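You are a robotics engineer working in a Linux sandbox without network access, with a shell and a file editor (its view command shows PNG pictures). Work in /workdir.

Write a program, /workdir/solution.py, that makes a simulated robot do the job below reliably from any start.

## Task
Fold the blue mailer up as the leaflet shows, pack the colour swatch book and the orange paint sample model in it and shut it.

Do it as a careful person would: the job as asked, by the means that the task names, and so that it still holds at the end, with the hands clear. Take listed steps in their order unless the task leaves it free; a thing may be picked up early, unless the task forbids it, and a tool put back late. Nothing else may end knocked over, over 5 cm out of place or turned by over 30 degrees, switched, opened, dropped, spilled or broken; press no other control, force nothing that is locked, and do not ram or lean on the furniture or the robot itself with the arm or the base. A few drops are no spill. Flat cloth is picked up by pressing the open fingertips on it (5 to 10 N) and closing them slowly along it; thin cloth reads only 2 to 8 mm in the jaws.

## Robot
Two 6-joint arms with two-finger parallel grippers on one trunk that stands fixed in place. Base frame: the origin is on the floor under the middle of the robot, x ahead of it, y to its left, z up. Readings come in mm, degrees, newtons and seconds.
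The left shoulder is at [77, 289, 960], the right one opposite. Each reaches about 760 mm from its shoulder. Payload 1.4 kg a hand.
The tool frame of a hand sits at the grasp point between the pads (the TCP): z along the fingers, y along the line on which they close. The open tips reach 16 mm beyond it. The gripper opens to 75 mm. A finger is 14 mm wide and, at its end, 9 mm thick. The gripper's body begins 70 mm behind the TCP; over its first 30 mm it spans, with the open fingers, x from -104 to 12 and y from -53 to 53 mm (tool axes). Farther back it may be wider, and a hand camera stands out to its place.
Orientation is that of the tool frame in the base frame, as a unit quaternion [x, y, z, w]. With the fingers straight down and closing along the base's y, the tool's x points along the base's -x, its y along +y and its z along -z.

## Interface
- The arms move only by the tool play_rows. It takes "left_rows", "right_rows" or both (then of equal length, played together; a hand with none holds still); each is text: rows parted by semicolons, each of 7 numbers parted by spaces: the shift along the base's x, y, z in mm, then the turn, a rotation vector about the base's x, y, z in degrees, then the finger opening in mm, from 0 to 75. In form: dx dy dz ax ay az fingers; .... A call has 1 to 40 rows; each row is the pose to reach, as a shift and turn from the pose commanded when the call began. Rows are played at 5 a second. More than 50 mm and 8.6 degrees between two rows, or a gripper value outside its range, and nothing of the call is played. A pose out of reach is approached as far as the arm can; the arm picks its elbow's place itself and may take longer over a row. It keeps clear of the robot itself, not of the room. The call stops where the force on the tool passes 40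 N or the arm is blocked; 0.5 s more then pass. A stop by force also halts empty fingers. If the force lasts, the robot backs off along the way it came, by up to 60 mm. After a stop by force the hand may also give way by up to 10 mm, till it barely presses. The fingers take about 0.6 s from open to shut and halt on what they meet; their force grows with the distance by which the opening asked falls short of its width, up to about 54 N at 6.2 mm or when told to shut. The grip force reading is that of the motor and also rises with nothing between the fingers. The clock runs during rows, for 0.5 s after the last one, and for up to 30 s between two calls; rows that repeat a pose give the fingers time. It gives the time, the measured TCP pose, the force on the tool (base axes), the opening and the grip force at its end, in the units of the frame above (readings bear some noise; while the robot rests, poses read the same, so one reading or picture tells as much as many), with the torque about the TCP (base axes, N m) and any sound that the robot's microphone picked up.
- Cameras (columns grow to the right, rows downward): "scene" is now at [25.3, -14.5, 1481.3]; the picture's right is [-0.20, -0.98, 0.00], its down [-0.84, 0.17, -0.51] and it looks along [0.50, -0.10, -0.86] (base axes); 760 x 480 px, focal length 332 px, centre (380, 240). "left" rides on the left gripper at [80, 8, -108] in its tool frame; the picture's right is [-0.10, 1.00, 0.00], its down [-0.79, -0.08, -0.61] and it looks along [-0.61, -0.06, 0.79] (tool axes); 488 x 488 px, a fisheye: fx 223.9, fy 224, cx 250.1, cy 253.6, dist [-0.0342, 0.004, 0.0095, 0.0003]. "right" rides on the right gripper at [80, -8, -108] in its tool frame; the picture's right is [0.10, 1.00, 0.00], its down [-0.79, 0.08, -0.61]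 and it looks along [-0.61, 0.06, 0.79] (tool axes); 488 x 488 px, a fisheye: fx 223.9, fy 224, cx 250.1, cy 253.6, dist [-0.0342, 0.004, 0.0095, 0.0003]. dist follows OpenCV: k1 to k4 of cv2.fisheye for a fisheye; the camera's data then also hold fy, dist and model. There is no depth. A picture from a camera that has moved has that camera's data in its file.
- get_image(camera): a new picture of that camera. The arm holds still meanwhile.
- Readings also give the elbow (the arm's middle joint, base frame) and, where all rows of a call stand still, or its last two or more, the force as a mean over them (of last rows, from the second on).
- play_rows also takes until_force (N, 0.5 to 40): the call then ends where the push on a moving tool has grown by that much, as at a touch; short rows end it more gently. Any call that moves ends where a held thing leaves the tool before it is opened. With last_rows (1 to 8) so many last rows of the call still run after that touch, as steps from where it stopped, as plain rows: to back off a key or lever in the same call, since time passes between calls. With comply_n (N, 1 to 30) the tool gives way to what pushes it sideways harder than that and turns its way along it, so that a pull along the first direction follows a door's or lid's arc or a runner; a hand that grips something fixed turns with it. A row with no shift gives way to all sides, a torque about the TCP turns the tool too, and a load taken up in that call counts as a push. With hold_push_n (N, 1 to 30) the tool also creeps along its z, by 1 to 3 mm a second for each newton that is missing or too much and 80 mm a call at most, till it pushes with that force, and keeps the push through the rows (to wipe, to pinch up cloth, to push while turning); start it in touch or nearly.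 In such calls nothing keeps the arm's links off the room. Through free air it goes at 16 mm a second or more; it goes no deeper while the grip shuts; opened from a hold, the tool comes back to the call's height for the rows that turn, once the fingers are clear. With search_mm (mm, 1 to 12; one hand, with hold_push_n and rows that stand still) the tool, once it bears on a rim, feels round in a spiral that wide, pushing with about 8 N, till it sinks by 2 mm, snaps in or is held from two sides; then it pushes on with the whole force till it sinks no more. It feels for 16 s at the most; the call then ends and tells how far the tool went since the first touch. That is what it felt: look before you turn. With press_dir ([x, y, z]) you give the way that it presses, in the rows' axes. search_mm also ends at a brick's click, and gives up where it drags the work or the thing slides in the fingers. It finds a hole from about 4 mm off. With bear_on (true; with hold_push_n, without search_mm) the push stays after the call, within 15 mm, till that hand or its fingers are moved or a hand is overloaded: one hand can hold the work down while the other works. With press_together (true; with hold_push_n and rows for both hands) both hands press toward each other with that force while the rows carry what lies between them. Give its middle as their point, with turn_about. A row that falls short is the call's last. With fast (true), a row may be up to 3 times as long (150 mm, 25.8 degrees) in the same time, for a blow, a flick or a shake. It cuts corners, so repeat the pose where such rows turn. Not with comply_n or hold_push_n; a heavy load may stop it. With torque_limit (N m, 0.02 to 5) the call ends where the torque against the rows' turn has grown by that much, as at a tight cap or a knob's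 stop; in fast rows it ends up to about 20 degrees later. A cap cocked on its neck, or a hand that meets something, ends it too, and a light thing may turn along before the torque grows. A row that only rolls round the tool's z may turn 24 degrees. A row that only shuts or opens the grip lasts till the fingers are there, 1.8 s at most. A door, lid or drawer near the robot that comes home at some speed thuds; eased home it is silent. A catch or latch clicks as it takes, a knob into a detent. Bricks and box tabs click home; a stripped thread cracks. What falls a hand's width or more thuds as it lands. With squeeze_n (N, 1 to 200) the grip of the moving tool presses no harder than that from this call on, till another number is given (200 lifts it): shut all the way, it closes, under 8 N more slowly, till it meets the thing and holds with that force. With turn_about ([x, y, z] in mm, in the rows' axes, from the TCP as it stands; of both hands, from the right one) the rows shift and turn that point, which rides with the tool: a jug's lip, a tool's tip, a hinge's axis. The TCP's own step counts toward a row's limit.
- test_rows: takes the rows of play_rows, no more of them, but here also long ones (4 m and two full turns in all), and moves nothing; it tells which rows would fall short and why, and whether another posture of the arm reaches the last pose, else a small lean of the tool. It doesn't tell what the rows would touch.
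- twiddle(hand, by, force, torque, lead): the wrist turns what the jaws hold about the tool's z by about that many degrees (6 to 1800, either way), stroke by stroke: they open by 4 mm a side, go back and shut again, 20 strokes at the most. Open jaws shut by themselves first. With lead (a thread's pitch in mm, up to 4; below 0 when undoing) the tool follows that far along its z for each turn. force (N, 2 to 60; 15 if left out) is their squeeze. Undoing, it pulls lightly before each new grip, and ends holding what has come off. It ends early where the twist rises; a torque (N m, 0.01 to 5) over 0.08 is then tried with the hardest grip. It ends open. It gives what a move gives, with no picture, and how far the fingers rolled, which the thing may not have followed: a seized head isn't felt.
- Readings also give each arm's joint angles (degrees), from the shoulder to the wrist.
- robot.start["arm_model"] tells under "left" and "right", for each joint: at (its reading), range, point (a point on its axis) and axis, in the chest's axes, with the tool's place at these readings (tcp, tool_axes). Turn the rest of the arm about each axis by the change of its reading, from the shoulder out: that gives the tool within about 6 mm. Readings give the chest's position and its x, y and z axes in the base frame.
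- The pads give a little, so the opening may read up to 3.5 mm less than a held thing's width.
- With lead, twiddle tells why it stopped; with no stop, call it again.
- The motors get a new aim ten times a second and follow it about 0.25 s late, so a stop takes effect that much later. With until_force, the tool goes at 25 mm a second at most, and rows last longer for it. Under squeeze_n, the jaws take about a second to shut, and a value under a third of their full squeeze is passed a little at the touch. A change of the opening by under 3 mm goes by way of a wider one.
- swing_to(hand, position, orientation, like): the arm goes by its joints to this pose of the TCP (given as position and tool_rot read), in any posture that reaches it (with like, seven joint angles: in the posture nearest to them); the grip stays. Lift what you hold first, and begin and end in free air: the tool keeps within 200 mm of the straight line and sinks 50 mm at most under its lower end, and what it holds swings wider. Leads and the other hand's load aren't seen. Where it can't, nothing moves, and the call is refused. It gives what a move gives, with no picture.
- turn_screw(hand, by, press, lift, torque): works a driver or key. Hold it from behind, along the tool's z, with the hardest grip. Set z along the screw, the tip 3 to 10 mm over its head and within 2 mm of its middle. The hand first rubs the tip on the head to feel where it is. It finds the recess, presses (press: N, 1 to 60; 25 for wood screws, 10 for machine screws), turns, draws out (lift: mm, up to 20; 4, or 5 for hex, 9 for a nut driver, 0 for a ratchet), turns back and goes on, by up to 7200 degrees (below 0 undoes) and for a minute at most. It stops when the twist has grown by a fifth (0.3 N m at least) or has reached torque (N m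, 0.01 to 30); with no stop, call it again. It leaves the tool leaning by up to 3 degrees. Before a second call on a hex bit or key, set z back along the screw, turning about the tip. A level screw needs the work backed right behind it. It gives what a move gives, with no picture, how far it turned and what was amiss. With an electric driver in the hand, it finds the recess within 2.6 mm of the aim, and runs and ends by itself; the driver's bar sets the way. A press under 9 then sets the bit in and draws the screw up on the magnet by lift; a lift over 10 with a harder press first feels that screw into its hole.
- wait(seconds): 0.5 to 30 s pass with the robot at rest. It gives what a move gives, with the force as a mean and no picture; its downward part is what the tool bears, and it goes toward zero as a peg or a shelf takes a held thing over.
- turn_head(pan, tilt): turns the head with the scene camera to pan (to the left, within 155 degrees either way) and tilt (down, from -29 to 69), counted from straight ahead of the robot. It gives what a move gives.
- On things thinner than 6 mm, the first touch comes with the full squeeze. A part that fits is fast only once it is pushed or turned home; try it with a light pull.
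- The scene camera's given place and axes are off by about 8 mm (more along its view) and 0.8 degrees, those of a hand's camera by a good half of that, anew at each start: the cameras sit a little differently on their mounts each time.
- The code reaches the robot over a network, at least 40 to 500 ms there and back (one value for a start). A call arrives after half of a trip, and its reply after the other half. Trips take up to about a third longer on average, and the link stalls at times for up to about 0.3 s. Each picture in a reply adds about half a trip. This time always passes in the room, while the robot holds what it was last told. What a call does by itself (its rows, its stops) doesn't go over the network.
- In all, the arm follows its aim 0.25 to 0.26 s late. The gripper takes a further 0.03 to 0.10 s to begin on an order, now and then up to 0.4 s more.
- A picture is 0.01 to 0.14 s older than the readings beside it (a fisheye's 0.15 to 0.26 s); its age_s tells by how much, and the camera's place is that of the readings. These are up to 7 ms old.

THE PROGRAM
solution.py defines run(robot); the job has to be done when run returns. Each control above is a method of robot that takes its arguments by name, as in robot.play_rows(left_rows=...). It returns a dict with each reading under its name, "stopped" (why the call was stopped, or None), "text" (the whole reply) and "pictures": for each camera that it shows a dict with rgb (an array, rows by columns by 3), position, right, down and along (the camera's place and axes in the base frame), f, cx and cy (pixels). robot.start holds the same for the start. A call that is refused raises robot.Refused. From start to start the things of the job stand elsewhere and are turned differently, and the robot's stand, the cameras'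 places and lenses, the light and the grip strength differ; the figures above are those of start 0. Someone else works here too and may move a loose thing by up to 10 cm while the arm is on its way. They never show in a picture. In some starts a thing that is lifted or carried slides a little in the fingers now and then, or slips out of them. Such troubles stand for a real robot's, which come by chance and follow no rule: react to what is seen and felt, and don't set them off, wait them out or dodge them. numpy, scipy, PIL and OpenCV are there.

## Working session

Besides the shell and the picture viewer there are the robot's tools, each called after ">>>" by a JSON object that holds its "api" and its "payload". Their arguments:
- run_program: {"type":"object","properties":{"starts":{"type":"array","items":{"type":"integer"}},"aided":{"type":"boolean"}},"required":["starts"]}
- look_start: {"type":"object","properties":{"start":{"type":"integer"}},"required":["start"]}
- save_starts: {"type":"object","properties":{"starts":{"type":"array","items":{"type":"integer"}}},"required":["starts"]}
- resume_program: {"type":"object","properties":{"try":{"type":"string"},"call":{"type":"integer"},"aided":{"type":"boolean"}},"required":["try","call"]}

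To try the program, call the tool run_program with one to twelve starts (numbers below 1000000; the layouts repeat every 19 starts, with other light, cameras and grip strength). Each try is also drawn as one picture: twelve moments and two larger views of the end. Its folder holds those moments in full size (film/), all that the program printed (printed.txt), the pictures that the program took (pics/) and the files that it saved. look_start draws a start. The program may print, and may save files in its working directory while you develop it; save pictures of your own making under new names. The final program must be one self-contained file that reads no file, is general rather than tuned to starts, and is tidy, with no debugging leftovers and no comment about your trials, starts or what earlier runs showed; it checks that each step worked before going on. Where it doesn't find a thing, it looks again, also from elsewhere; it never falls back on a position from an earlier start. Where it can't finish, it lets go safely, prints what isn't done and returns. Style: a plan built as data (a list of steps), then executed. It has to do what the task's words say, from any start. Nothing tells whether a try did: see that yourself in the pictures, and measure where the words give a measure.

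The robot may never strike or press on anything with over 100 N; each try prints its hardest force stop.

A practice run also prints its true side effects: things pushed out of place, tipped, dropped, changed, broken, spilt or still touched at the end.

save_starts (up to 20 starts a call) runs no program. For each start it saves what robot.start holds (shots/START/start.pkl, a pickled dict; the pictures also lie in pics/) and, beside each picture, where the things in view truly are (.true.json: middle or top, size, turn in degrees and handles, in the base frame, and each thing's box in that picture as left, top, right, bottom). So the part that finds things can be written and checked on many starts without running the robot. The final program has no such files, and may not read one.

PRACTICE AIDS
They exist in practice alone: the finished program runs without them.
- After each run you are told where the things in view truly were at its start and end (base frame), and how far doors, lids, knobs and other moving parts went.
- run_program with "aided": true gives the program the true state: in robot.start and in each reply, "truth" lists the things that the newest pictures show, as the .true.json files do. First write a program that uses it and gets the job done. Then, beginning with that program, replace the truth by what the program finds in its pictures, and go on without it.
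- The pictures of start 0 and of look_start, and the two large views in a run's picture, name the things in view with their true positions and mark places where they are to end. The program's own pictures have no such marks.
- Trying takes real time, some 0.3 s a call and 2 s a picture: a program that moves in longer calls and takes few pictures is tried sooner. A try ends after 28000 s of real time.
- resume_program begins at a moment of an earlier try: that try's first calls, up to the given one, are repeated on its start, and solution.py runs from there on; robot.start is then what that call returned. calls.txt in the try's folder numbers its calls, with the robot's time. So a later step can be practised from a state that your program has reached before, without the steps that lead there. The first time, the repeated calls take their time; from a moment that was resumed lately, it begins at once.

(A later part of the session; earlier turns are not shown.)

```bash
cd /workdir; cat job.py
```

```text
from ways import *

# ---------------------------------------------------------------- the job

ITEMS = {'book': vec(115, 36, 16), 'model': vec(100, 42, 19)}


class Job(Rig):
    def __init__(self, robot):
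        super().__init__(robot)
        self.hinge = self.radius = self.angle = self.rise = None
        self.done = set()

    def look(self, camera):
        self.track()
        share = self.belief.fit(self.view(camera))
        self.anchor()
        return share

    def note(self, tag, hand=None):
        pass

    def expect(self, name, angle, spread):
        self.belief.assume(Belief.CREASE[name], angle, spread)

    def crease(self, name):
        return self.belief.angles[name]

    def back_off(self):
        """Lets go and takes both hands away."""
        holder, self.holder = self.holder, None
        hands = sorted(HANDS, key=lambda hand: hand == holder)
        for hand in hands:
            with suppress(Trouble):
                self.regain(hand)
            here, way_out = self.read(hand), self.hinge.depth(self.radius) + 24 if hand == holder else 70
            if here.tip[2] < TABLE + 170 or hand == holder:
                here = here._replace(gap=30 if hand == holder else min(75, here.gap + 14 * (here.gap > 1)))
                with suppress(Trouble):
                    self.play(hand, [here] * 3, squeeze_n=200)
                with suppress(Trouble):
                    self.play(hand, [here._replace(tip=here.tip + 10 * Z - way_out * here.axes[:, 2])])
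        for hand in hands * 2:
            with suppress(Trouble):
                self.park(hand)
        self.belief.doubt(Belief.PLACE, vec(10, 10, 5))

    # ------------------------------------------------------------ choosing where to work

    def grips(self):
        """The pinches by which the mailer can be carried as it is now."""
        front, back, lid = (self.crease(name) for name in ('front', 'back', 'lid'))
        grips = [Grip(self.holder, self.hinge, self.angle, self.radius)] if self.holder else []
        for hand in HANDS:
            if min(self.crease(side + ' wing') for side in HANDS) > 50:
                grips += [Grip(hand, hinge, self.crease('flap'), FLAP_GRIP) for hinge in flap_hinges(hand)]
                continue
            if min(self.crease(side + ' outer') for side in HANDS) < 80:
                grips += [Grip(hand, hinge, max(front, SCOOP), WALL_GRIP) for hinge in wall_need(hand, 0).options]
            if back > 38:
                grips += [Grip(hand, hinge, lid, LID_GRIP) for hinge in lid_hinges(hand, back, self.crease(hand + ' wing') < 20)]
        return grips

    def room(self, needs):
        return min((need.rooms(self.belief.place[None]).max() for need in needs), default=99)

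    def prospect(self, need):
        """How well a need can be met here or at a place nearby."""
        moves = lattice([(-90, 90), (-180, 180), (-60, 60)], 30)
        places = self.belief.place + moves
        return (np.minimum(need.rooms(places).max(0), 14) - abs(moves) @ vec(.02, .02, .05) - .4 * self.crowding(places)).max()

    def settle(self, hold, *needs, any_grip=False):
        """Brings the mailer to where these needs are met, and has it held as asked or not at all."""
        for _ in range(5):
            self.track()
            grips, held = self.grips(), 0 if self.holder else None
            fit = bool(hold) and self.holder == hold.hand and (
                any_grip or self.hinge in hold.options and self.radius < GRIP[self.hinge.name] + 1)
            if fit and self.room([hold._replace(options=[self.hinge]), *needs]) > 10:
                return
            route, room = plan_move(self.belief.place, grips, held, hold, needs, self.crowding, not fit)
            self.note('station %s %.0f %s' % (route[-1][1], room, [k for k, _ in itertools.groupby(n for n, _ in route)]))
            if room < -4:
                raise Trouble('there is no place at which the hands reach the work')
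            carried = [place for _, place in itertools.takewhile(lambda stop: stop[0] == held, route)]
            if len(carried) > 1:
                self.park(OTHER[self.holder])
                self.carry(carried)
            route = route[len(carried):]
            if route and self.holder:
                self.let_go()
                route = route[1:]
            if not route:
                return
            grip = grips[route[0][0]]
            self.park(OTHER[grip.hand])
            self.pinch(grip.hand, grip.hinge, grip.radius, SCOOP if grip.hinge.name == 'front' else -90)
        raise Trouble('the mailer does not come to its place')

    # ------------------------------------------------------------ holding the mailer by a panel

    def lift_edge(self, hand, hinge, touch, first):
        """Breaks the crease of a flat panel, so that its edge stays a little off the table."""
        def pose(lean, gap, press=0):
            return straddle(hinge, 8, lean, gap, press)

        start = pose(-2, 75)
        self.travel(hand, start.but(55 * Z))
        self.look(hand)
        self.go(hand, start.but(22 * Z))
        self.ease(hand, start.but(12 * Z))
        for _ in range(3 * touch):
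            misses = self.touch_down(hand, start)
            self.note('touch %s' % np.round(misses, 1), hand)
            self.go(hand, start.but(9 * Z), steady=True)
            if np.abs(misses).max() < 4:
                break
        self.ease(hand, start.but(6 * Z), start.but(3 * Z))
        self.go(hand, start.but(press=2), *[pose(first, 75, 20)] * 2, steady=True, shift=10)

        def squeezing(lean, width):
            way = pose(lean, width, 20)
            return way._replace(at=way.tip, pad=0, gap=0)

        self.go(hand, *[squeezing(first, hinge.width + 8)] * 3, steady=True, squeeze_n=12)
        width = self.opening(hand)
        self.note('squeezed %.1f' % self.reading[hand + '_finger_force'], hand)
        if width > hinge.width + (1 if touch else -5):
            ways = [squeezing(lean, width) for lean in steps(first + 1.5, 40, 5)]
            ways = ways[:5] + [way for way in ways[5:] if reach_room(hand, self.belief.place[None], [way])[0] > 2]
            with suppress(Trouble):
                self.go(hand, *ways, *ways[-1:] * 6, steady=True)
            self.note('lift %.1f' % self.reading[hand + '_finger_force'], hand)
            lean = np.arcsin(self.where(hand).axes[:, 2] @ hinge.out) / RAD
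            with suppress(Trouble):
                self.go(hand, pose(lean, 75, 8), pose(.6 * lean, 75, 4), pose(.3 * lean, 75), turn=5, squeeze_n=200)
            self.go(hand, pose(0, 75).but(45 * Z))
            self.expect(hinge.name, 20, 8)
        else:
            self.go(hand, squeezing(0, width).but(press=0), squeezing(0, width).but(20 * Z, press=0), start.but(45 * Z), squeeze_n=200)
        self.belief.doubt(Belief.PLACE, vec(6, 6, 3))

    def scoop(self, hand, hinge):
        """Pinches a panel whose edge is a little off the table."""
        self.travel(hand, hinge.way(hinge.width + 14, 30, SCOOP, 40, pad=-1))
        self.look(hand)
        rest = min(self.crease(hinge.name), SCOOP)
        over = np.clip((hinge.width * sin(rest) - 6 - hinge.corner) / sin(SCOOP) + hinge.corner, 6, 24)

        def lower_finger(angle, gap=None):
            gap = over * np.tan((SCOOP - angle) * RAD) + CARD if gap is None else gap
            return hinge.way(hinge.width * cos(angle) - over * cos(SCOOP), hinge.width * sin(angle) - over * sin(SCOOP) - 1,
                             SCOOP, gap, pad=-1)

        start = lower_finger(rest, 40)
        self.go(hand, start.but(26 * hinge.out + 12 * Z))
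        self.ease(hand, start.but(24 * hinge.out + 4 * Z), start.but(14 * hinge.out + Z), start)
        self.note('scoop %.0f' % over, hand)
        self.go(hand, lower_finger(rest, lower_finger(rest).gap + 8), *map(lower_finger, np.linspace(rest, SCOOP, 5)),
                *[lower_finger(SCOOP, 0)] * 3, steady=True, shift=15)
        self.grasped(hand, hinge, SCOOP, hinge.width - over)

    def pinch(self, hand, hinge, radius, least=-90):
        """Pinches a panel that stands up."""
        depth = hinge.depth(radius)
        self.travel(hand, hinge.at(self.belief.angles).grip(max(self.crease(hinge.name), least), radius, 44).but(back=depth + 26))
        self.look(hand)
        hinge, angle = hinge.at(self.belief.angles), max(self.crease(hinge.name), least)
        self.go(hand, hinge.grip(angle, radius, 40).but(back=depth + 10), hinge.grip(angle, radius, 30),
                *[hinge.grip(angle, radius)] * 3)
        self.grasped(hand, hinge, angle, radius)

    def take(self, hand, hinge):
        """Pinches a panel next to the table, flat or raised."""
        for attempt in range(4):
            if self.crease(hinge.name) > 42:
                return self.pinch(hand, hinge, hinge.width - 36, SCOOP)
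            if self.crease(hinge.name) > (23, 23, 17, 11)[attempt]:
                return self.scoop(hand, hinge)
            flat = self.crease(hinge.name) < 4
            self.lift_edge(hand, hinge, flat, VARIANT['lean'][attempt] if flat else -4.5)
            self.look(hand)
        raise Trouble(f'the {hinge.name} panel stays flat')

    def grasped(self, hand, hinge, angle, radius):
        self.note('pinch', hand)
        if self.opening(hand) < .8:
            raise Trouble(f'the {hand} hand missed the {hinge.name} panel')
        self.holder, self.hinge, self.radius, self.angle, self.rise = hand, hinge, radius, angle, 0
        self.held_way = hinge.grip(angle, radius)
        self.anchor()
        self.held_error *= (*hinge.line[:2], 0)  # the pinch draws the card into line with the fingers

    def bend(self, angle, press=0, rise=0, under=None):
        """Turns the held panel about its crease, and the panel that bears it to the angle under."""
        def hinge(bearing):
            return self.hinge.at({**self.hinge.angles, parent: bearing})

        parent = PANELS[self.hinge.name].parent
        start = vec(self.hinge.angles.get(parent, 0), self.angle, self.rise)
        end = vec(start[0] if under is None else under, angle, rise)
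        way = hinge(end[0]).grip(angle, self.radius)
        self.go(self.holder, *[hinge(b).grip(a, self.radius, 0, min(press, 4)).but(up * Z) for b, a, up in steps(start, end, 6, 6, 20)],
                *[way.but(rise * Z, press=press)] * 2)
        self.hinge, self.angle, self.rise, self.held_way = hinge(end[0]), angle, rise, way
        self.expect(self.hinge.name, angle, 4)
        if under is not None:
            self.expect(parent, under, 4)

    def swing_lid(self, back, lid=0, press=0, rise=0):
        self.bend(lid, press, rise, back)

    def carry(self, places):
        places = vec(*places[:1] * 2, *places, *places[-1:] * 2)
        places[:, 2] = np.unwrap(places[:, 2], period=360)
        places = (places[:-2] + places[1:-1] + places[2:]) / 3 - places[0] + self.held_place()
        poses = [place_frame(place, self.belief.mean[Belief.HEIGHT]) for place in places]
        self.play(self.holder, [self.aim(self.holder, self.held_way.but(4 * Z), pose) for pose in poses] +
                  [self.aim(self.holder, self.held_way, poses[-1])] * 2)
        self.track()
        self.belief.doubt(Belief.PLACE, vec(4, 4, 2))

    def let_go(self, angle=None):
        hand, hinge, radius, angle = self.holder, self.hinge, self.radius, angle or self.angle
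        self.bend(angle)
        self.track()
        self.go(hand, *[hinge.grip(angle, radius, gap) for gap in (8, 22, 30, 30)])
        self.holder = None
        self.go(hand, hinge.grip(angle, radius, 30).but(back=hinge.depth(radius) + 24))
        self.expect(hinge.name, angle, 8)
        self.belief.doubt(Belief.PLACE, vec(3, 3, 1.5))
        return hand

    # ------------------------------------------------------------ the folds

    def fold_front(self):
        hand = max(HANDS, key=lambda h: front_need(h).rooms(self.belief.place[None]).max())
        self.take(hand, front_need(hand).best(self.belief.place))
        self.bend(80)
        self.settle(wall_need(hand, 70, 110, FRONT_FOLD + 3), any_grip=True)
        self.bend(FRONT_FOLD, 5)
        self.wait(8)
        self.note('over', hand)
        self.bend(80)

    def fold_back(self, hand=LEFT):
        """Raises the back wall with one hand, while the other one keeps the base down."""
        def pose(angle):
            return under_flap(toward, angle).on(side)

        side, needs = OTHER[hand], back_needs(hand)
        self.settle(*needs)
        hinge, toward = (need.best(self.belief.place) for need in needs[1:3])
        outward = -SIGN[side] * X
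        self.travel(side, pose(0).but(65 * outward + 35 * Z))
        self.look(side)
        self.bend(45, rise=100)
        self.go(side, pose(0).but(50 * outward + 12 * Z), pose(0).but(8 * Z))
        self.ease(side, pose(0))
        self.let_go(WALL_LOW)
        self.travel(hand, presser(hinge).but(65 * Z))
        self.go(hand, presser(hinge).but(20 * Z))
        self.go(hand, presser(hinge, 4), presser(hinge, HOLD), presser(hinge, HOLD), shift=12)
        self.note('press', hand)
        with suppress(Trouble):
            for angle in steps(10, BACK_RAISE, 12):
                self.ease(side, pose(angle))
        self.wait(5)
        self.note('back held', side)
        self.go(side, *map(pose, steps(angle - 8, 35, 10)), pose(35).but(70 * outward))
        self.go(hand, presser(hinge, 3), presser(hinge).but(65 * Z))
        self.expect('back', 50, 8)
        self.belief.doubt(Belief.PLACE, vec(5, 5, 3))
        self.look(side)

    def set_back(self, hand=RIGHT):
        """Bends the back wall far over, so that it stays up."""
        self.settle(lid_need(hand, (60, 0), (80, 0)))
        self.swing_lid(80)
        self.settle(lid_need(hand, (80, 0), (115, 0), (BACK_FOLD, -5)))
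        self.swing_lid(BACK_FOLD, -5, 4)
        self.wait(9)
        self.note('back over', hand)
        self.swing_lid(80)

    def hold_side(self, side):
        self.settle(*side_needs(side, self.crease(OTHER[side] + ' outer') > 80))

    def lean_out(self, side, angle, press=0, rise=0):
        """Leans the front wall out, unless the other side already holds it upright."""
        if self.hinge.name == 'lid':
            self.swing_lid(88, 0, .6 * press, rise)
        else:
            self.bend(angle, press, rise)

    def fold_ear(self, side, end):
        def pose(angle, out=0, up=0):
            return behind_ear(end, self.crease(end), angle).but(vec(-out, 0, up)).on(side)

        if end == 'back':
            self.settle(*back_ear_needs(side))
            self.swing_lid(87, LID_BACK * (self.crease(OTHER[side] + ' outer') < 80), 6)
        else:
            self.hold_side(side)
            self.lean_out(side, 88, LID_HOLD)
        self.travel(side, pose(-15, 45, 20))
        self.look(side)
        start = max(self.crease(f'{side} {end} ear') - 25, -15)
        self.go(side, pose(start, 25), pose(start))
        self.ease(side, *map(pose, steps(start + 5, EAR_FOLD, 16)))
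        self.wait(7)
        self.note('ear held', side)
        self.ease(side, pose(EAR_FOLD - 25), pose(EAR_FOLD - 55), keep=.5)
        self.go(side, *map(pose, steps(EAR_FOLD - 55, 45, 15)), pose(45, 25, 10), pose(45, 50, 30))
        self.expect(f'{side} {end} ear', 80, 10)
        if end == 'back':
            self.swing_lid(86 if self.crease(OTHER[side] + ' outer') > 80 else 74, 5)
        self.look(side)

    def raise_side(self, side):
        def beside(x, z):
            return at_side(x, z, 48, forward=0).on(side)

        self.hold_side(side)
        self.travel(side, beside(-240, 35))
        self.look(side)
        self.lean_out(side, 70, rise=70)
        self.go(side, beside(-235, 18), beside(-188, 18))
        self.lean_out(side, 76, press=LID_HOLD)
        self.ease(side, *[under_side(a).on(side) for a in steps(15, 65, 11)])
        self.lean_out(side, 90, HOLD)
        self.ease(side, *[under_side(a).on(side) for a in steps(65, 92, 13)])
        self.wait(3)
        self.note('side up', side)
        self.go(side, *[under_side(a).on(side) for a in steps(90, 28, 12)], under_side(28).but(-30 * X).on(side))
        for name, angle, spread in (('outer', 48, 8), ('top', 3, 4), ('inner', 2, 3)):
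            self.expect(f'{side} {name}', angle, spread)
        self.look(side)

    def roll_side(self, side):
        def stroke(z, gap=0, press=0):
            return at_side(-85, z, 0, gap).but(press=press).on(side)

        self.settle(*roll_needs(side))
        self.swing_lid(UPRIGHT, -3, 5)
        start = min(self.crease(side + ' outer') - 20, 40)
        self.travel(side, under_side(start).but(-30 * X).on(side))
        self.look(side)
        self.note('upright', side)
        self.go(side, under_side(start).on(side))
        self.ease(side, *[under_side(a).on(side) for a in steps(start + 5, 90, 13)])
        self.ease(side, *[rolling(a).on(side) for a in steps(0, 90, 16)])
        for name, angle, spread in (('outer', 88, 4), ('top', 85, 8), ('inner', 12, 6)):
            self.expect(f'{side} {name}', angle, spread)
        self.look(side)
        self.note('roll 90', side)
        self.ease(side, *[rolling(a).on(side) for a in steps(90, 160, 13)])
        self.note('roll 160', side)
        self.heard = ''
        self.go(side, rolling(169).but(press=5).on(side), rolling(178).but(press=8).on(side), *[stroke(21, 0, 10)] * 3, steady=True, shift=8)
        self.note('closed', side)
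        for squeeze in (8, 12, 18):
            if 'click' not in self.heard:
                self.go(side, stroke(19, 15), stroke(19, 15), stroke(32, 15), stroke(32, 15))
                self.go(side, *[stroke(32)] * 4, stroke(28, 0, 10), *[stroke(24, 0, 20)] * 2, squeeze_n=squeeze, shift=10)
                self.note('stroke', side)
                self.go(side, *[stroke(24, 0, 20)] * 3, squeeze_n=200)
        self.go(side, stroke(19), stroke(19, 30), stroke(19, 30), stroke(19, 30), stroke(90, 30))
        for name, angle in (('outer', 90), ('top', 87), ('inner', 93)):
            self.expect(f'{side} {name}', angle, 3)
        self.look(side)

    def pack(self, name):
        def pick(up, gap):
            return self.local(item_grip(taking, middle + (up + 5 - size[2] / 2) * Z, yaw, gap))

        def put(shift, gap=0):
            return item_grip(setting, rest + shift, 0, gap, OFF_LID)

        size, (middle, yaw) = ITEMS[name], self.find_item(name)
        rest = vec(0, -6, CARD / 2 + 6 + (ITEMS['book'][2] if name == 'model' else 0))
        need = max((pack_need(hand, middle, yaw, rest) for hand in HANDS), key=self.prospect)
        self.settle(None, need)
        hand, (taking, setting) = need.hand, need.best(self.belief.place)
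        self.park(OTHER[hand])
        self.travel(hand, pick(70, size[1] + 28))
        middle, seen = self.find_item(name, hand)
        yaw += wrap(2 * (seen - yaw)) / 2
        self.go(hand, pick(32, size[1] + 28))
        self.ease(hand, pick(24, size[1] + 28), pick(0, size[1] + 28))
        self.go(hand, *[pick(0, 0)] * 6, steady=True, squeeze_n=30)
        self.go(hand, pick(40, 0), pick(90, 0), shift=20)
        self.note('picked', hand)
        if abs(self.opening(hand) - size[1]) > 8:
            raise Trouble(f'the {name} is not in the {hand} hand')
        tip, axes = self.where(hand)[:2]
        thing = lattice([(-size[0] / 2, size[0] / 2), (-size[1] / 2, size[1] / 2), (-5, size[2] - 5)], 15)
        self.loads[hand] = thing @ spin(Z * (yaw - self.belief.place[2])).T @ axes
        self.travel(hand, put(vec(0, -35, 85)))
        self.look(hand)
        self.go(hand, put(vec(0, -8, 78)))
        self.ease(hand, put(vec(0, -3, 70)), put(30 * Z), put(2 * Z))
        self.note('SET', hand)
        self.go(hand, *[put(up * Z, size[1] + 9) for up in (2, 2, 2, 70)], put(vec(0, -35, 95), size[1] + 9), steady=True, squeeze_n=200)
        del self.loads[hand]
        self.park(hand)

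    def fold_wing(self, side):
        def pose(angle, out=0):
            return behind_wing(self.belief.angles, angle).but(-out * X).on(side)

        self.settle(*wing_needs(side, self.belief.angles))
        self.swing_lid(88, 0, 6)
        self.travel(side, pose(-20, 45))
        self.look(side)
        start = max(self.crease(f'{side} wing') - 30, -20)
        self.go(side, pose(start, 25), pose(start))
        self.ease(side, *map(pose, steps(start + 5, VARIANT['wing'], 16)))
        self.wait(7)
        self.note('wing held', side)
        self.ease(side, pose(WING_FOLD - 25), pose(WING_FOLD - 55), keep=.5)
        self.go(side, *map(pose, steps(WING_FOLD - 55, 55, 15)), pose(55, 60))
        self.expect(f'{side} wing', 92, 10)
        self.look(side)

    def fold_flap(self):
        """Breaks the flap's crease; the hand that has the best reach for it also tucks it in."""
        hand = max(HANDS, key=lambda hand: min(self.prospect(flap_need(hand)), self.prospect(tuck_need(hand))))
        self.settle(flap_need(hand), tuck_need(hand))
        self.park(OTHER[hand])
        self.bend(FLAP_RAISE, 5)
        self.wait(4)
        self.note('flap held', hand)
        if VARIANT['soft']:
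            self.bend(FLAP_RAISE - VARIANT['soft'], 5, under=VARIANT['soft'])
            self.note('lid held', hand)
            self.bend(50, under=.3 * VARIANT['soft'])
        self.let_go(50)
        self.look(hand)

    def tuck(self):
        """Pinches the ridge of lid and flap, so that the flap passes inside the front wall, and pushes the lid shut."""
        def pose(lid, flap, spare=0):
            return astride(option, back, lid, flap, spare).on(hand)

        need = max(map(tuck_need, HANDS), key=lambda need: need.rooms(self.belief.place[None]).max())
        hand, option = need.hand, need.best(self.belief.place)
        back, lid, flap = map(self.crease, ('back', 'lid', 'flap'))
        self.park(OTHER[hand])
        self.travel(hand, pose(lid, flap - 10, 25).but(35 * Z))
        self.look(hand)
        back, lid, flap = map(self.crease, ('back', 'lid', 'flap'))
        lid = min(lid + 2, 50)
        self.go(hand, pose(lid, flap - 12, 25).but(12 * Z))
        for angle in steps(flap - 12, FLAP_FOLD, 12):
            self.ease(hand, pose(lid, angle, np.interp(angle, [70, 112], [20, 0])))
            self.note('  fold %.0f' % angle, hand)
        self.expect('flap', FLAP_FOLD, 8)
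        for _ in range(4):
            self.look(hand)
            self.note('looked', hand)
            lid = self.crease('lid')
            if lid > LID_TUCKED - 5:
                break
            goal = min(lid + 34, LID_TUCKED + 3)
            for angle in steps(lid, goal, 9):
                self.ease(hand, pose(angle, FLAP_FOLD).but(-np.interp(angle, [20, 55], [5, 0]) * Z))
                self.note('  arc %.0f' % angle, hand)
            self.expect('lid', goal - 5, 8)
            self.belief.doubt(Belief.PLACE, vec(6, 6, 2))
        self.go(hand, shutting(option, LID_TUCKED + 6).on(hand), steady=True, shift=14, turn=4)
        self.note('  opened', hand)
        for angle in steps(LID_TUCKED + 6, 90, 7):
            self.ease(hand, shutting(option, angle).on(hand))
            self.note('  down %.0f' % angle, hand)
        for seconds in (2, 30):
            self.go(hand, *[shutting(option, 91, 8).on(hand)] * 2)
            self.wait(seconds)
            self.note('shut', hand)
            self.go(hand, shutting(option, 91).on(hand), shutting(option, 80).on(hand), shutting(option, 65).on(hand), shift=14)
            self.wait(5)
            self.note('OFF', hand)
            self.go(hand, *[shutting(option, a).on(hand) for a in (72, 80, 88)], shift=14)
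        self.go(hand, shutting(option, 80).on(hand), shutting(option, 70).but(60 * Z).on(hand), shift=14)
        self.park(hand)
        self.expect('lid', 85, 10)
        self.expect('flap', 88, 15)
```

```bash
cd /workdir; cat geo.py act.py
```

```text
import itertools
from contextlib import suppress
from typing import NamedTuple

import cv2
import numpy as np
from scipy.ndimage import map_coordinates
from scipy.optimize import least_squares
from scipy.sparse import coo_matrix
from scipy.sparse.csgraph import dijkstra
from scipy.spatial.transform import Rotation

# ---------------------------------------------------------------- geometry (mm, degrees, newtons)

X, Y, Z = np.eye(3)
RAD = np.pi / 180


def vec(*values):
    return np.array(values, float)


def cos(degrees):
    return np.cos(degrees * RAD)


def sin(degrees):
    return np.sin(degrees * RAD)


def unit(v):
    return v / (np.linalg.norm(v, axis=-1, keepdims=True) + 1e-12)


def wrap(degrees):
    return (degrees + 180) % 360 - 180


def spin(rotation_vector):
    """The matrix of a rotation vector given in degrees."""
    return Rotation.from_rotvec(np.asarray(rotation_vector) * RAD).as_matrix()


def rotvec(matrix):
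    return Rotation.from_matrix(matrix).as_rotvec() / RAD


def frame(axes, origin):
    matrix = np.eye(4)
    matrix[:3, :3], matrix[:3, 3] = axes, origin
    return matrix


def into(matrix, points):
    """Points of a frame, in the coordinates of its parent."""
    return np.asarray(points, float) @ matrix[:3, :3].T + matrix[:3, 3]


def out_of(matrix, points):
    return (points - matrix[:3, 3]) @ matrix[:3, :3]


def steps(start, end, *sizes):
    """Even steps from start (left out) to end."""
    return np.linspace(start, end, int(np.max(abs(end - start) / vec(*sizes))) + 2)[1:]


def inside(points, polygon):
    a, b = polygon, np.roll(polygon, -1, 0)
    x, y = points[:, :1], points[:, 1:2]
    cut = a[:, 0] + (y - a[:, 1]) * (b[:, 0] - a[:, 0]) / (b[:, 1] - a[:, 1] + 1e-12)
    return (((a[:, 1] > y) != (b[:, 1] > y)) & (x < cut)).sum(1) % 2 == 1


def polygon_distance(points, polygon):
    """Distance of points in space from a polygon that lies in the plane z = 0."""
    edge, offset = np.roll(polygon, -1, 0) - polygon, points[:, None, :2] - polygon
    share = np.clip((offset * edge).sum(-1) / (edge * edge).sum(-1), 0, 1)
    beside = np.linalg.norm(offset - share[..., None] * edge, axis=-1).min(1)
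    return np.hypot(np.where(inside(points, polygon), 0, beside), points[:, 2])


# ---------------------------------------------------------------- the arms
# A hand's pose is the point between its fingertips and its tool axes.

LEFT, RIGHT = HANDS = 'left', 'right'
SIGN = {LEFT: 1, RIGHT: -1}
OTHER = {LEFT: RIGHT, RIGHT: LEFT}
TIP = 16
DOWN = np.diag([-1., 1, -1])
WRIST = vec(-44, 0, -182.3)
UPPER_ARM, FOREARM, WRIST_LINK, ELBOW_BEND = 264, 252.24, 74, 13.77
JOINT_RANGE = vec([-148, 173], [-88, 118], [2, 175], [-88, 88], [2, 178], [-118, 118])
JOINT_STIFFNESS = vec(80, 80, 80, 10, 10, 10) * 1000 * RAD ** 2  # N mm per square degree
STAND_FRONT, STAND_TOP = 155, 880


def arm_root(hand):
    return vec(60, 300 * SIGN[hand], 960)


def arm_links(hand, q):
    """Shoulder, elbow, forearm's end and wrist of an arm with the joint angles q."""
    heading = -SIGN[hand] * q[..., 0]
    out = np.stack([cos(heading), sin(heading), 0 * heading], -1)
    points = [arm_root(hand) + 20 * out]
    for length, pitch in ((UPPER_ARM, q[..., 1]), (FOREARM, q[..., 1] + q[..., 2] - ELBOW_BEND),
                          (WRIST_LINK, q[..., 1:4].sum(-1))):
        points.append(points[-1] + length * (sin(pitch)[..., None] * out + cos(pitch)[..., None] * Z))
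    return points


def hand_pose(hand, q):
    s = SIGN[hand]
    axes = Rotation.from_euler('ZYX', [-s * q[0], q[1:4].sum() - 180, s * (q[4] - 90)], degrees=True).as_matrix()
    axes = axes @ spin(Z * s * q[5]) @ DOWN
    return arm_links(hand, q)[-1] - axes @ WRIST, axes


def solve_joints(hand, tip, axes):
    """Joint angles for poses, and the room (about in degrees) that they leave to the arm's limits."""
    s, wrist = SIGN[hand], tip + axes @ WRIST
    reach = wrist - arm_root(hand)
    heading = np.arctan2(reach[..., 1], reach[..., 0])
    c, n, m = np.cos(heading)[..., None], np.sin(heading)[..., None], axes @ DOWN
    ahead, across = c * m[..., 0, :] + n * m[..., 1, :], c * m[..., 1, :] - n * m[..., 0, :]
    pitch = np.arctan2(ahead[..., 2], m[..., 2, 2]) + np.pi
    r = np.hypot(reach[..., 0], reach[..., 1]) - 20 - WRIST_LINK * np.sin(pitch)
    z = reach[..., 2] - WRIST_LINK * np.cos(pitch)
    stretch = (r * r + z * z - UPPER_ARM ** 2 - FOREARM ** 2) / (2 * UPPER_ARM * FOREARM)
    bend = np.arccos(np.clip(stretch, -1, 1))
    shoulder = np.arctan2(r, z) - np.arctan2(FOREARM * np.sin(bend), UPPER_ARM + FOREARM * np.cos(bend))
    elbow = bend + ELBOW_BEND * RAD
    q = np.stack([-s * heading, shoulder, elbow, pitch - shoulder - elbow,
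                  np.pi / 2 - s * np.arcsin(np.clip(across[..., 2], -1, 1)),
                  s * np.arctan2(across[..., 0], across[..., 1])], -1) / RAD
    room = np.minimum(q - JOINT_RANGE[:, 0], JOINT_RANGE[:, 1] - q).min(-1)
    room = np.minimum(room, .7 * (q[..., 2] - 32) - 200 * np.maximum(stretch - 1, 0))
    for point, radius in ((wrist, 58), (arm_links(hand, q)[2], 58),
                          (tip + axes @ vec(80, 0, -136), 40), (tip + axes @ vec(-90, 0, -101), 55)):
        gap = np.hypot(np.maximum(point[..., 0] - STAND_FRONT, 0), np.maximum(point[..., 2] - STAND_TOP, 0))
        room = np.minimum(room, (gap - radius) / 2.5)
    return q, room


def jacobian(hand, q, offset):
    """Shift of a point of the tool, and its turn, for a degree of each joint."""
    tip, axes = hand_pose(hand, q)
    moved = [hand_pose(hand, q + step) for step in .01 * np.eye(6)]
    return 100 * np.array([np.r_[t + a @ offset - tip - axes @ offset, rotvec(a @ axes.T)] for t, a in moved]).T


def lattice(spans, pitch):
    return vec(*itertools.product(*[np.linspace(a, b, int(np.ceil(abs(b - a) / pitch)) + 1) for a, b in spans]))


def finger_points(gap, pitch=4):
    """Points of both fingers, in the tool's axes from between the tips."""
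    slices = []
    for side, back in itertools.product((1, -1), np.arange(0, 86, pitch)):
        thickness = np.interp(back, [0, 27, 58, 86], [2.5, 7.3, 20, 16])
        width = np.interp(back, [0, 56, 86], [6.6, 45, 60])
        slices.append(lattice([(-width, 6.9), (side * gap / 2, side * (gap / 2 + thickness)), (-back, -back)], pitch))
    return np.concatenate(slices)


HAND_BODY = np.concatenate([lattice(part, 28) for part in (  # the gripper's body, the wrist and the camera
    [(-104, 12), (-53, 53), (-86, -116)], [(-80, -8), (-36, 36), (-140, -220)], [(30, 104), (-22, 22), (-116, -150)])])


def tool_axes(along, closing):
    along = unit(along)
    closing = unit(closing - along * (along @ closing))
    return np.c_[np.cross(closing, along), closing, along]


def leaning(toward, tilt, closing=None):
    """Fingers down, the hand leaning toward an azimuth; closing is the azimuth of its y axis when upright."""
    closing = toward if closing is None else closing
    return spin(tilt * vec(-sin(toward), cos(toward), 0)) @ spin(Z * (closing - 90)) @ DOWN


class Way(NamedTuple):
    """A pose of a hand, as a rule in the mailer's frame."""
    at: np.ndarray
    axes: np.ndarray
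    gap: float = 0    # the opening of the fingers
    press: float = 0  # the force with which it bears down
    pad: int = 0      # 0: `at` lies between the fingertips; +1 or -1: at the tip on that side of the tool's y

    def but(self, shift=(0, 0, 0), back=0, **changes):
        return self._replace(at=self.at + shift - back * self.axes[:, 2], **changes)

    @property
    def tip(self):
        return self.at - self.axes[:, 1] * self.pad * self.gap / 2

    def on(self, side):
        """The pose, worked out for the mailer's left side, for either side."""
        flip = vec(SIGN[side], 1, 1)
        return self._replace(at=self.at * flip, axes=self.axes * flip[:, None] * vec(1, SIGN[side], 1),
                             pad=self.pad * SIGN[side])


# ---------------------------------------------------------------- the mailer
# Its frame lies in the middle of the base: x to the right, y toward the lid, z up from the card's middle plane.

CARD = 2.5


class Panel(NamedTuple):
    parent: str
    crease: np.ndarray   # a point of the crease, in the flat blank
    outward: np.ndarray  # the direction from the crease into the panel
    outline: np.ndarray


def mailer_panels():
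    def both(*half):
        return np.r_[vec(*half), vec(*half)[::-1] * (-1, 1)]

    panels = {
        'base': Panel('', 0 * X, 0 * X, both((88.3, -51.5), (88.3, 51.5))),
        'front': Panel('base', -51.5 * Y, -Y, both((.1, -102), (7, -105), (10, -112.3), (85, -112.3), (85, -51.5))),
        'back': Panel('base', 51.5 * Y, Y, both((85, 51.5), (85, 112.4))),
        'lid': Panel('back', 112.4 * Y, Y, both((77, 112.4), (77, 212))),
        'flap': Panel('lid', 212 * Y, Y, both((72, 212), (72, 252), (67, 264), (55, 269)))}
    ear = vec((85, 54), (127, 54), (131, 58), (131, 96), (105, 109), (85, 112))
    for side in HANDS:
        for name, parent, crease, outline in (
                ('front ear', 'front', 85, ear * (1, -1)),
                ('back ear', 'back', 85, ear),
                ('outer', 'base', 88.3, vec((88.3, -52), (149.4, -52), (149.4, 52), (88.3, 52))),
                ('top', side + ' outer', 149.4, vec((149.4, -49), (156.3, -48.5), (156.3, 48.5), (149.4, 49))),
                ('inner', side + ' top', 156.3, vec((156.3, -48.5), (213.5, -45.5), (213.5, -11), (216.5, -9),
                                                    (216.5, 9), (213.5, 11), (213.5, 45.5), (156.3, 48.5))),
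                ('wing', 'lid', 77, vec((77, 113.5), (85, 114.5), (97, 120), (113, 135), (128, 160), (128, 189),
                                        (77, 208)))):
            s = -SIGN[side]
            panels[f'{side} {name}'] = Panel(parent, s * crease * X, s * X, outline * (s, 1))
    return panels


PANELS = mailer_panels()
CREASES = list(PANELS)[1:]


def panel_frames(angles):
    """For each panel, the frame that takes the flat blank to where that panel stands."""
    frames = {'base': np.eye(4)}
    for name in CREASES:
        panel = PANELS[name]
        axes = spin(np.cross(panel.outward, Z) * angles.get(name, 0))
        frames[name] = frames[panel.parent] @ frame(axes, panel.crease - axes @ panel.crease)
    return frames


def card_distance(points, frames):
    return np.min([polygon_distance(out_of(matrix, points), PANELS[name].outline) for name, matrix in frames.items()], 0)


def touching(frames, name, point, axes):
    """The pose in which shut fingers just touch the outer face of a panel, their tip at a point of the blank."""
    matrix = frames[name]
    tip = into(matrix, vec(*point, 0))
    fingers = out_of(matrix, SHUT_FINGERS @ axes.T + tip)
    depth = fingers[inside(fingers, PANELS[name].outline), 2].max(initial=2)
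    return Way(tip - matrix[:3, 2] * (depth + CARD / 2), axes)


SHUT_FINGERS = finger_points(0)


class Hinge:
    """Poses of a hand that points at a crease, with its fingers closing across the card."""

    def __init__(self, name, along, slant=0, flip=1, angles=None):
        panel = PANELS[name]
        parent = panel_frames(angles or {})[panel.parent] if panel.parent != 'base' else np.eye(4)
        line = np.abs(np.cross(panel.outward, Z))
        self.name, self.along, self.slant, self.flip, self.angles = name, along, slant, flip, angles or {}
        self.origin = into(parent, panel.crease + along * line)
        self.out, self.up, self.line = (parent[:3, :3] @ v for v in (panel.outward, Z, line))
        self.width = np.sort((panel.outline - panel.crease[:2]) @ panel.outward[:2])[-4 if 'inner' in name else -1]
        self.corner = 6.7 * abs(sin(slant))  # how far the corner of a slanted fingertip leads its middle

    def __eq__(self, other):
        return all(getattr(self, key) == getattr(other, key) for key in ('name', 'along', 'slant', 'flip'))

    def at(self, angles):
        """The same hold, with the creases at other angles."""
        return Hinge(self.name, self.along, self.slant, self.flip, angles)

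    def depth(self, radius):
        """How far fingers that pinch at this radius have to draw back to be free of the panel."""
        if self.name == 'lid':  # the fingers come in over the flap's corner or over a wing
            return ((72 if abs(self.slant) < 50 else 120) + 10 - abs(self.along)) / sin(abs(self.slant))
        return (self.width - radius) / cos(self.slant)

    def way(self, out, up, angle, gap, press=0, pad=0):
        """pad +1 places the finger on the side of the panel's inner face, -1 the other one."""
        radial, normal = cos(angle) * self.out + sin(angle) * self.up, cos(angle) * self.up - sin(angle) * self.out
        axes = tool_axes(-cos(self.slant) * radial - sin(self.slant) * self.line, self.flip * normal)
        return Way(self.origin + out * self.out + up * self.up, axes, gap, press, self.flip * pad)

    def grip(self, angle, radius, gap=0, press=0):
        return self.way(radius * cos(angle), radius * sin(angle), angle, gap, press)
from eye import *

# ---------------------------------------------------------------- moving the robot

TABLE = 740
ROW_SHIFT, ROW_TURN = 44, 8.2


class Trouble(Exception):
    """A step went otherwise than it should."""


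class Aim(NamedTuple):
    """A commanded pose in the base frame."""
    tip: np.ndarray
    axes: np.ndarray
    gap: float

    @property
    def tcp(self):
        return self.tip - TIP * self.axes[:, 2]


def between(start, ends, shift, turn):
    """Rows that lead through the aims in steps of at most so many millimetres and degrees."""
    rows = []
    for end in ends:
        swing = rotvec(end.axes @ start.axes.T)
        count = int(max(np.linalg.norm(end.tip - start.tip) / shift, np.linalg.norm(swing) / turn)) + 1
        rows += [Aim(start.tip + share * (end.tip - start.tip), spin(share * swing) @ start.axes,
                     start.gap + share * (end.gap - start.gap)) for share in np.arange(1, count + 1) / count]
        start = end
    return rows


def within_reach(hand, aim):
    """The aim, leaned and shifted as little as it takes for the arm to reach it."""
    probes = np.r_[np.zeros((1, 6)), np.eye(6)]
    for _ in range(14):
        room = solve_joints(hand, aim.tip + probes[:, :3], spin(probes[:, 3:]) @ aim.axes)[1]
        if room[0] >= 1:
            return aim
        slope = room[1:] - room[0]
        change = np.clip(slope * (1.3 - room[0]) / (slope @ slope + 1e-6), -4, 4)
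        aim = Aim(aim.tip + change[:3], spin(change[3:]) @ aim.axes, aim.gap)
    raise Trouble(f'a pose is out of the {hand} arm\'s reach')


class Rig:
    """The robot, moved by poses in the mailer's frame."""

    def __init__(self, robot):
        self.robot, self.reading, self.belief = robot, robot.start, Belief(TABLE)
        self.aims = {hand: self.read(hand) for hand in HANDS}
        self.lag = {hand: np.zeros(6) for hand in HANDS}
        self.holder = self.held_way = self.held_error = None  # the hand that the mailer goes with, and its pose on it
        self.mount_fits, self.heard = {hand: [] for hand in HANDS}, ''
        self.loads = {}  # points of a carried thing, in the axes of its hand
        self.adrift = set()  # the hands whose commanded pose is known only roughly
        for hand in HANDS:
            view, aim = View(hand, robot.start['pictures'][hand]), self.aims[hand]
            self.belief.nominal[hand] = self.belief.mount[hand] = np.linalg.inv(frame(aim.axes, aim.tip)) @ view.given

    def call(self, control, **arguments):
        try:
            reply = getattr(self.robot, control)(**arguments)
        except self.robot.Refused as refusal:
            raise Trouble(f'{control} was refused: {refusal}') from refusal
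        self.heard += str(reply.get('heard', ''))
        if 'left_position' in reply:
            self.reading = reply
        return reply

    def wait(self, seconds):
        self.call('wait', seconds=seconds)

    def read(self, hand):
        axes = Rotation.from_quat(self.reading[hand + '_tool_rot']).as_matrix()
        return Aim(self.reading[hand + '_position'] + TIP * axes[:, 2], axes, min(max(self.opening(hand), 0), 75))

    def opening(self, hand):
        return self.reading[hand + '_opening']

    def joints(self, hand, aim=None):
        return solve_joints(hand, *(aim or self.read(hand))[:2])[0]

    def true_frame(self, hand):
        tip, axes = hand_pose(hand, self.joints(hand) + self.belief.offsets(hand))
        return frame(axes, tip)

    def where(self, hand):
        """The pose that a hand has, in the mailer's frame."""
        local = np.linalg.inv(self.belief.pose) @ self.true_frame(hand)
        return Way(local[:3, 3], local[:3, :3], self.aims[hand].gap)

    def local(self, way):
        """A pose in the base frame, in the mailer's frame."""
        return way._replace(at=out_of(self.belief.pose, way.at), axes=self.belief.pose[:3, :3].T @ way.axes)

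    def view(self, camera):
        view = View(camera, self.call('get_image', camera=camera)['pictures'][camera])
        if camera in HANDS and len(self.mount_fits[camera]) < 4 and self.opening(camera) > 35:
            change, share = find_mount(view, self.belief.nominal[camera], self.opening(camera))
            if share > .85:
                self.mount_fits[camera].append(change)
                self.belief.mount[camera] = nudged(self.belief.nominal[camera], np.mean(self.mount_fits[camera], 0))
        return view

    def command(self, hand, way, pose=None):
        """The joint angles to command for a pose, given that the joints read wrong and give under a load."""
        pose = self.belief.pose if pose is None else pose
        q, room = solve_joints(hand, into(pose, way.tip), pose[:3, :3] @ way.axes)
        if room < -14:
            raise Trouble(f'a pose is out of the {hand} arm\'s reach')
        if way.press:
            q = q - way.press * jacobian(hand, q, Y * way.pad * way.gap / 2)[2] / JOINT_STIFFNESS
        return q - self.belief.offsets(hand)

    def aim(self, hand, way, pose=None):
        return Aim(*hand_pose(hand, self.command(hand, way, pose)), way.gap)

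    def play(self, hand, aims, shift=36, turn=ROW_TURN, **options):
        rows = [within_reach(hand, row) for row in between(self.aims[hand], aims, shift, turn)]
        while rows:
            start, rows = self.aims[hand], between(self.aims[hand], rows, ROW_SHIFT + .1, ROW_TURN + .1)
            text = ';'.join(' '.join(f'{v:.2f}' for v in (*(row.tcp - start.tcp), *rotvec(row.axes @ start.axes.T),
                                                          np.clip(row.gap, 0, 75))) for row in rows[:40])
            reply = self.call('play_rows', **{hand + '_rows': text}, **options)
            short = next((reply[key] for key in reply if 'out of reach' in key), None)
            cut = reply['stopped'] or short
            last = min(int(cut.split('row ')[1].split()[0]) if cut else 40, len(rows), 40) - 1
            if reply['stopped']:  # a stop resets the commanded poses of both hands
                other, pressing, rows = OTHER[hand], self.aims[OTHER[hand]], rows[last:]
                self.aims = {hand: self.read(hand)._replace(gap=rows[0].gap), other: self.read(other)._replace(gap=pressing.gap)}
                self.adrift.update(HANDS)
                if 'left the tool' not in cut:
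                    raise Trouble(cut)
                if other == self.holder:
                    self.play(other, [pressing])
            elif short:
                self.aims[hand] = self.read(hand)._replace(gap=rows[last].gap)
                self.adrift.add(hand)
                raise Trouble(f'the {hand} arm fell short in {short}')
            else:
                self.aims[hand], rows = rows[last], rows[last + 1:]

    def regain(self, hand):
        """Makes sure of the commanded pose, by commanding outright the one that the hand has."""
        if hand in self.adrift:
            self.aims[hand] = self.read(hand)._replace(gap=self.aims[hand].gap)
            self.call('swing_to', hand=hand, position=self.aims[hand].tcp.tolist(),
                      orientation=Rotation.from_matrix(self.aims[hand].axes).as_quat().tolist(),
                      like=list(self.reading[hand + '_joint angles']))
            self.adrift.discard(hand)

    def go(self, hand, *ways, steady=False, **pace):
        """Goes through poses. With steady, it keeps making up for what the joints gave way when last eased."""
        self.lag[hand] = self.lag[hand] * steady
        self.play(hand, [Aim(*hand_pose(hand, self.command(hand, way) + self.lag[hand]), way.gap) for way in ways], **pace)

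    def ease(self, hand, *ways, keep=.85):
        """Goes pose by pose, each time making up for what the soft joints gave way at the last one."""
        for way in ways:
            self.track()
            lag = keep * (self.joints(hand, self.aims[hand]) - self.joints(hand))
            self.lag[hand] = lag * min(1, 9 / max(abs(lag).max(), 1e-6))
            self.go(hand, way, steady=True, shift=14, turn=6)

    def held_place(self):
        """Where the mailer is, going by the holding hand alone."""
        held = self.true_frame(self.holder)
        turn = held[:3, :3] @ self.held_way.axes.T
        yaw = np.arctan2(turn[1, 0] - turn[0, 1], turn[0, 0] + turn[1, 1]) / RAD
        return vec(*(held[:3, 3] - spin(Z * yaw) @ self.held_way.tip)[:2], yaw)

    def track(self):
        """Lets the believed mailer go along with the hand that holds it."""
        if self.holder:
            place = self.held_place()
            self.belief.mean[Belief.PLACE] = place + spin(Z * place[2]) @ self.held_error

    def anchor(self):
        if self.holder:
            place = self.held_place()
            error = self.belief.place - place
            self.held_error = spin(-Z * place[2]) @ vec(*error[:2], wrap(error[2]))

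    def clearance(self, hand, path, gap, frames):
        """For each pose on a path of joint angles, the room between the hand and the card, the table and the other hand."""
        hull = np.r_[finger_points(max(gap, self.opening(hand)), 12), HAND_BODY, self.loads.get(hand, HAND_BODY[:0])]
        points = np.array([hull @ axes.T + tip for tip, axes in (hand_pose(hand, q + self.belief.offsets(hand)) for q in path)])
        others = into(self.true_frame(OTHER[hand]), vec((0, 0, 0), (-30, 0, -60), (-44, 0, -120), (-44, 0, -180), (70, 0, -130)))
        rooms = (card_distance(points.reshape(-1, 3), frames).reshape(len(path), -1), points[..., 2] - TABLE - 25,
                 np.linalg.norm(points[:, :, None] - others, axis=3).min(2) - 70)
        return np.min(rooms, (0, 2))

    def travel(self, hand, way, pose=None):
        """Goes through free air by the joints, rising on the way as far as it takes to clear the mailer."""
        self.regain(hand)
        start, end, frames = self.joints(hand, self.aims[hand]), self.command(hand, way, pose), self.belief.frames()
        gap, count, routes = max(way.gap, self.aims[hand].gap), int(abs(end - start).max() / 6) + 2, []
        ends, at_ends = vec(*[hand_pose(hand, q)[0] for q in (start, end)]), self.clearance(hand, [start, end], gap, frames)
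        for rise, inward in itertools.product((0, 50, 110, 180, 250), (0, 60, 140)):
            def raised(q, share):
                tip, axes = hand_pose(hand, q)
                return solve_joints(hand, tip + share * (rise * Z + inward * unit((arm_root(hand) - tip) * (1, 1, 0))), axes)

            shares = np.linspace(0, 1, int(np.hypot(rise, inward) / 35) + 2)[1:-1]
            path, room = zip(*[raised(start, share) for share in shares],
                             *[raised(start + share * (end - start), 1) for share in np.linspace(0, 1, count + 1)],
                             *[raised(end, share) for share in shares[::-1]])
            if min(room) > min(2, room[0] - 1 if rise + inward == 0 else 2) - 4:
                away = np.linalg.norm(vec(*[hand_pose(hand, q)[0] for q in path])[:, None] - ends, axis=2)
                wanted = np.minimum((at_ends - 4 + .15 * away).min(1), 22)
                routes.append(((self.clearance(hand, path, gap, frames) - wanted).min(), path))
                if routes[-1][0] > 0:
                    break
        if not routes:
            raise Trouble(f'the {hand} arm has no way there')
        score, path = max(routes, key=lambda route: route[0])
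        self.tight(score)
        path = [*path, end]
        gaps = np.linspace(self.aims[hand].gap, way.gap, len(path))
        self.play(hand, [Aim(*hand_pose(hand, q), g) for q, g in zip(path, gaps)], shift=ROW_SHIFT)

    def park(self, hand):
        tip = vec(270, 400 * SIGN[hand], 930)
        self.regain(hand)
        if np.linalg.norm(self.aims[hand].tip - tip) > 45:
            self.travel(hand, Way(tip, spin(Z * 25 * SIGN[hand]) @ DOWN, self.aims[hand].gap), np.eye(4))

    def touch_down(self, hand, way):
        """Sets both fingertips on the card, and learns from that how high they truly are."""
        way = way._replace(at=way.tip, pad=0)
        self.ease(hand, way.but(5 * Z))
        self.go(hand, way, *[way.but(press=8)] * 3, steady=True, shift=6)
        q, rows, misses = self.joints(hand) + self.belief.offsets(hand), np.zeros((2, len(self.belief.mean))), []
        tip, axes = hand_pose(hand, q)
        for row, pad in zip(rows, (1, -1)):
            offset = Y * pad * way.gap / 2
            row[Belief.JOINTS[hand]] = row[Belief.POSTURE[hand]] = jacobian(hand, q, offset)[2]
            row[Belief.HEIGHT] = -1
            misses.append(into(self.belief.pose, way.tip + way.axes @ offset)[2] - (tip + axes @ offset)[2])
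        self.belief.observe(rows, np.clip(misses, -5, 5), .6)
        return misses
```

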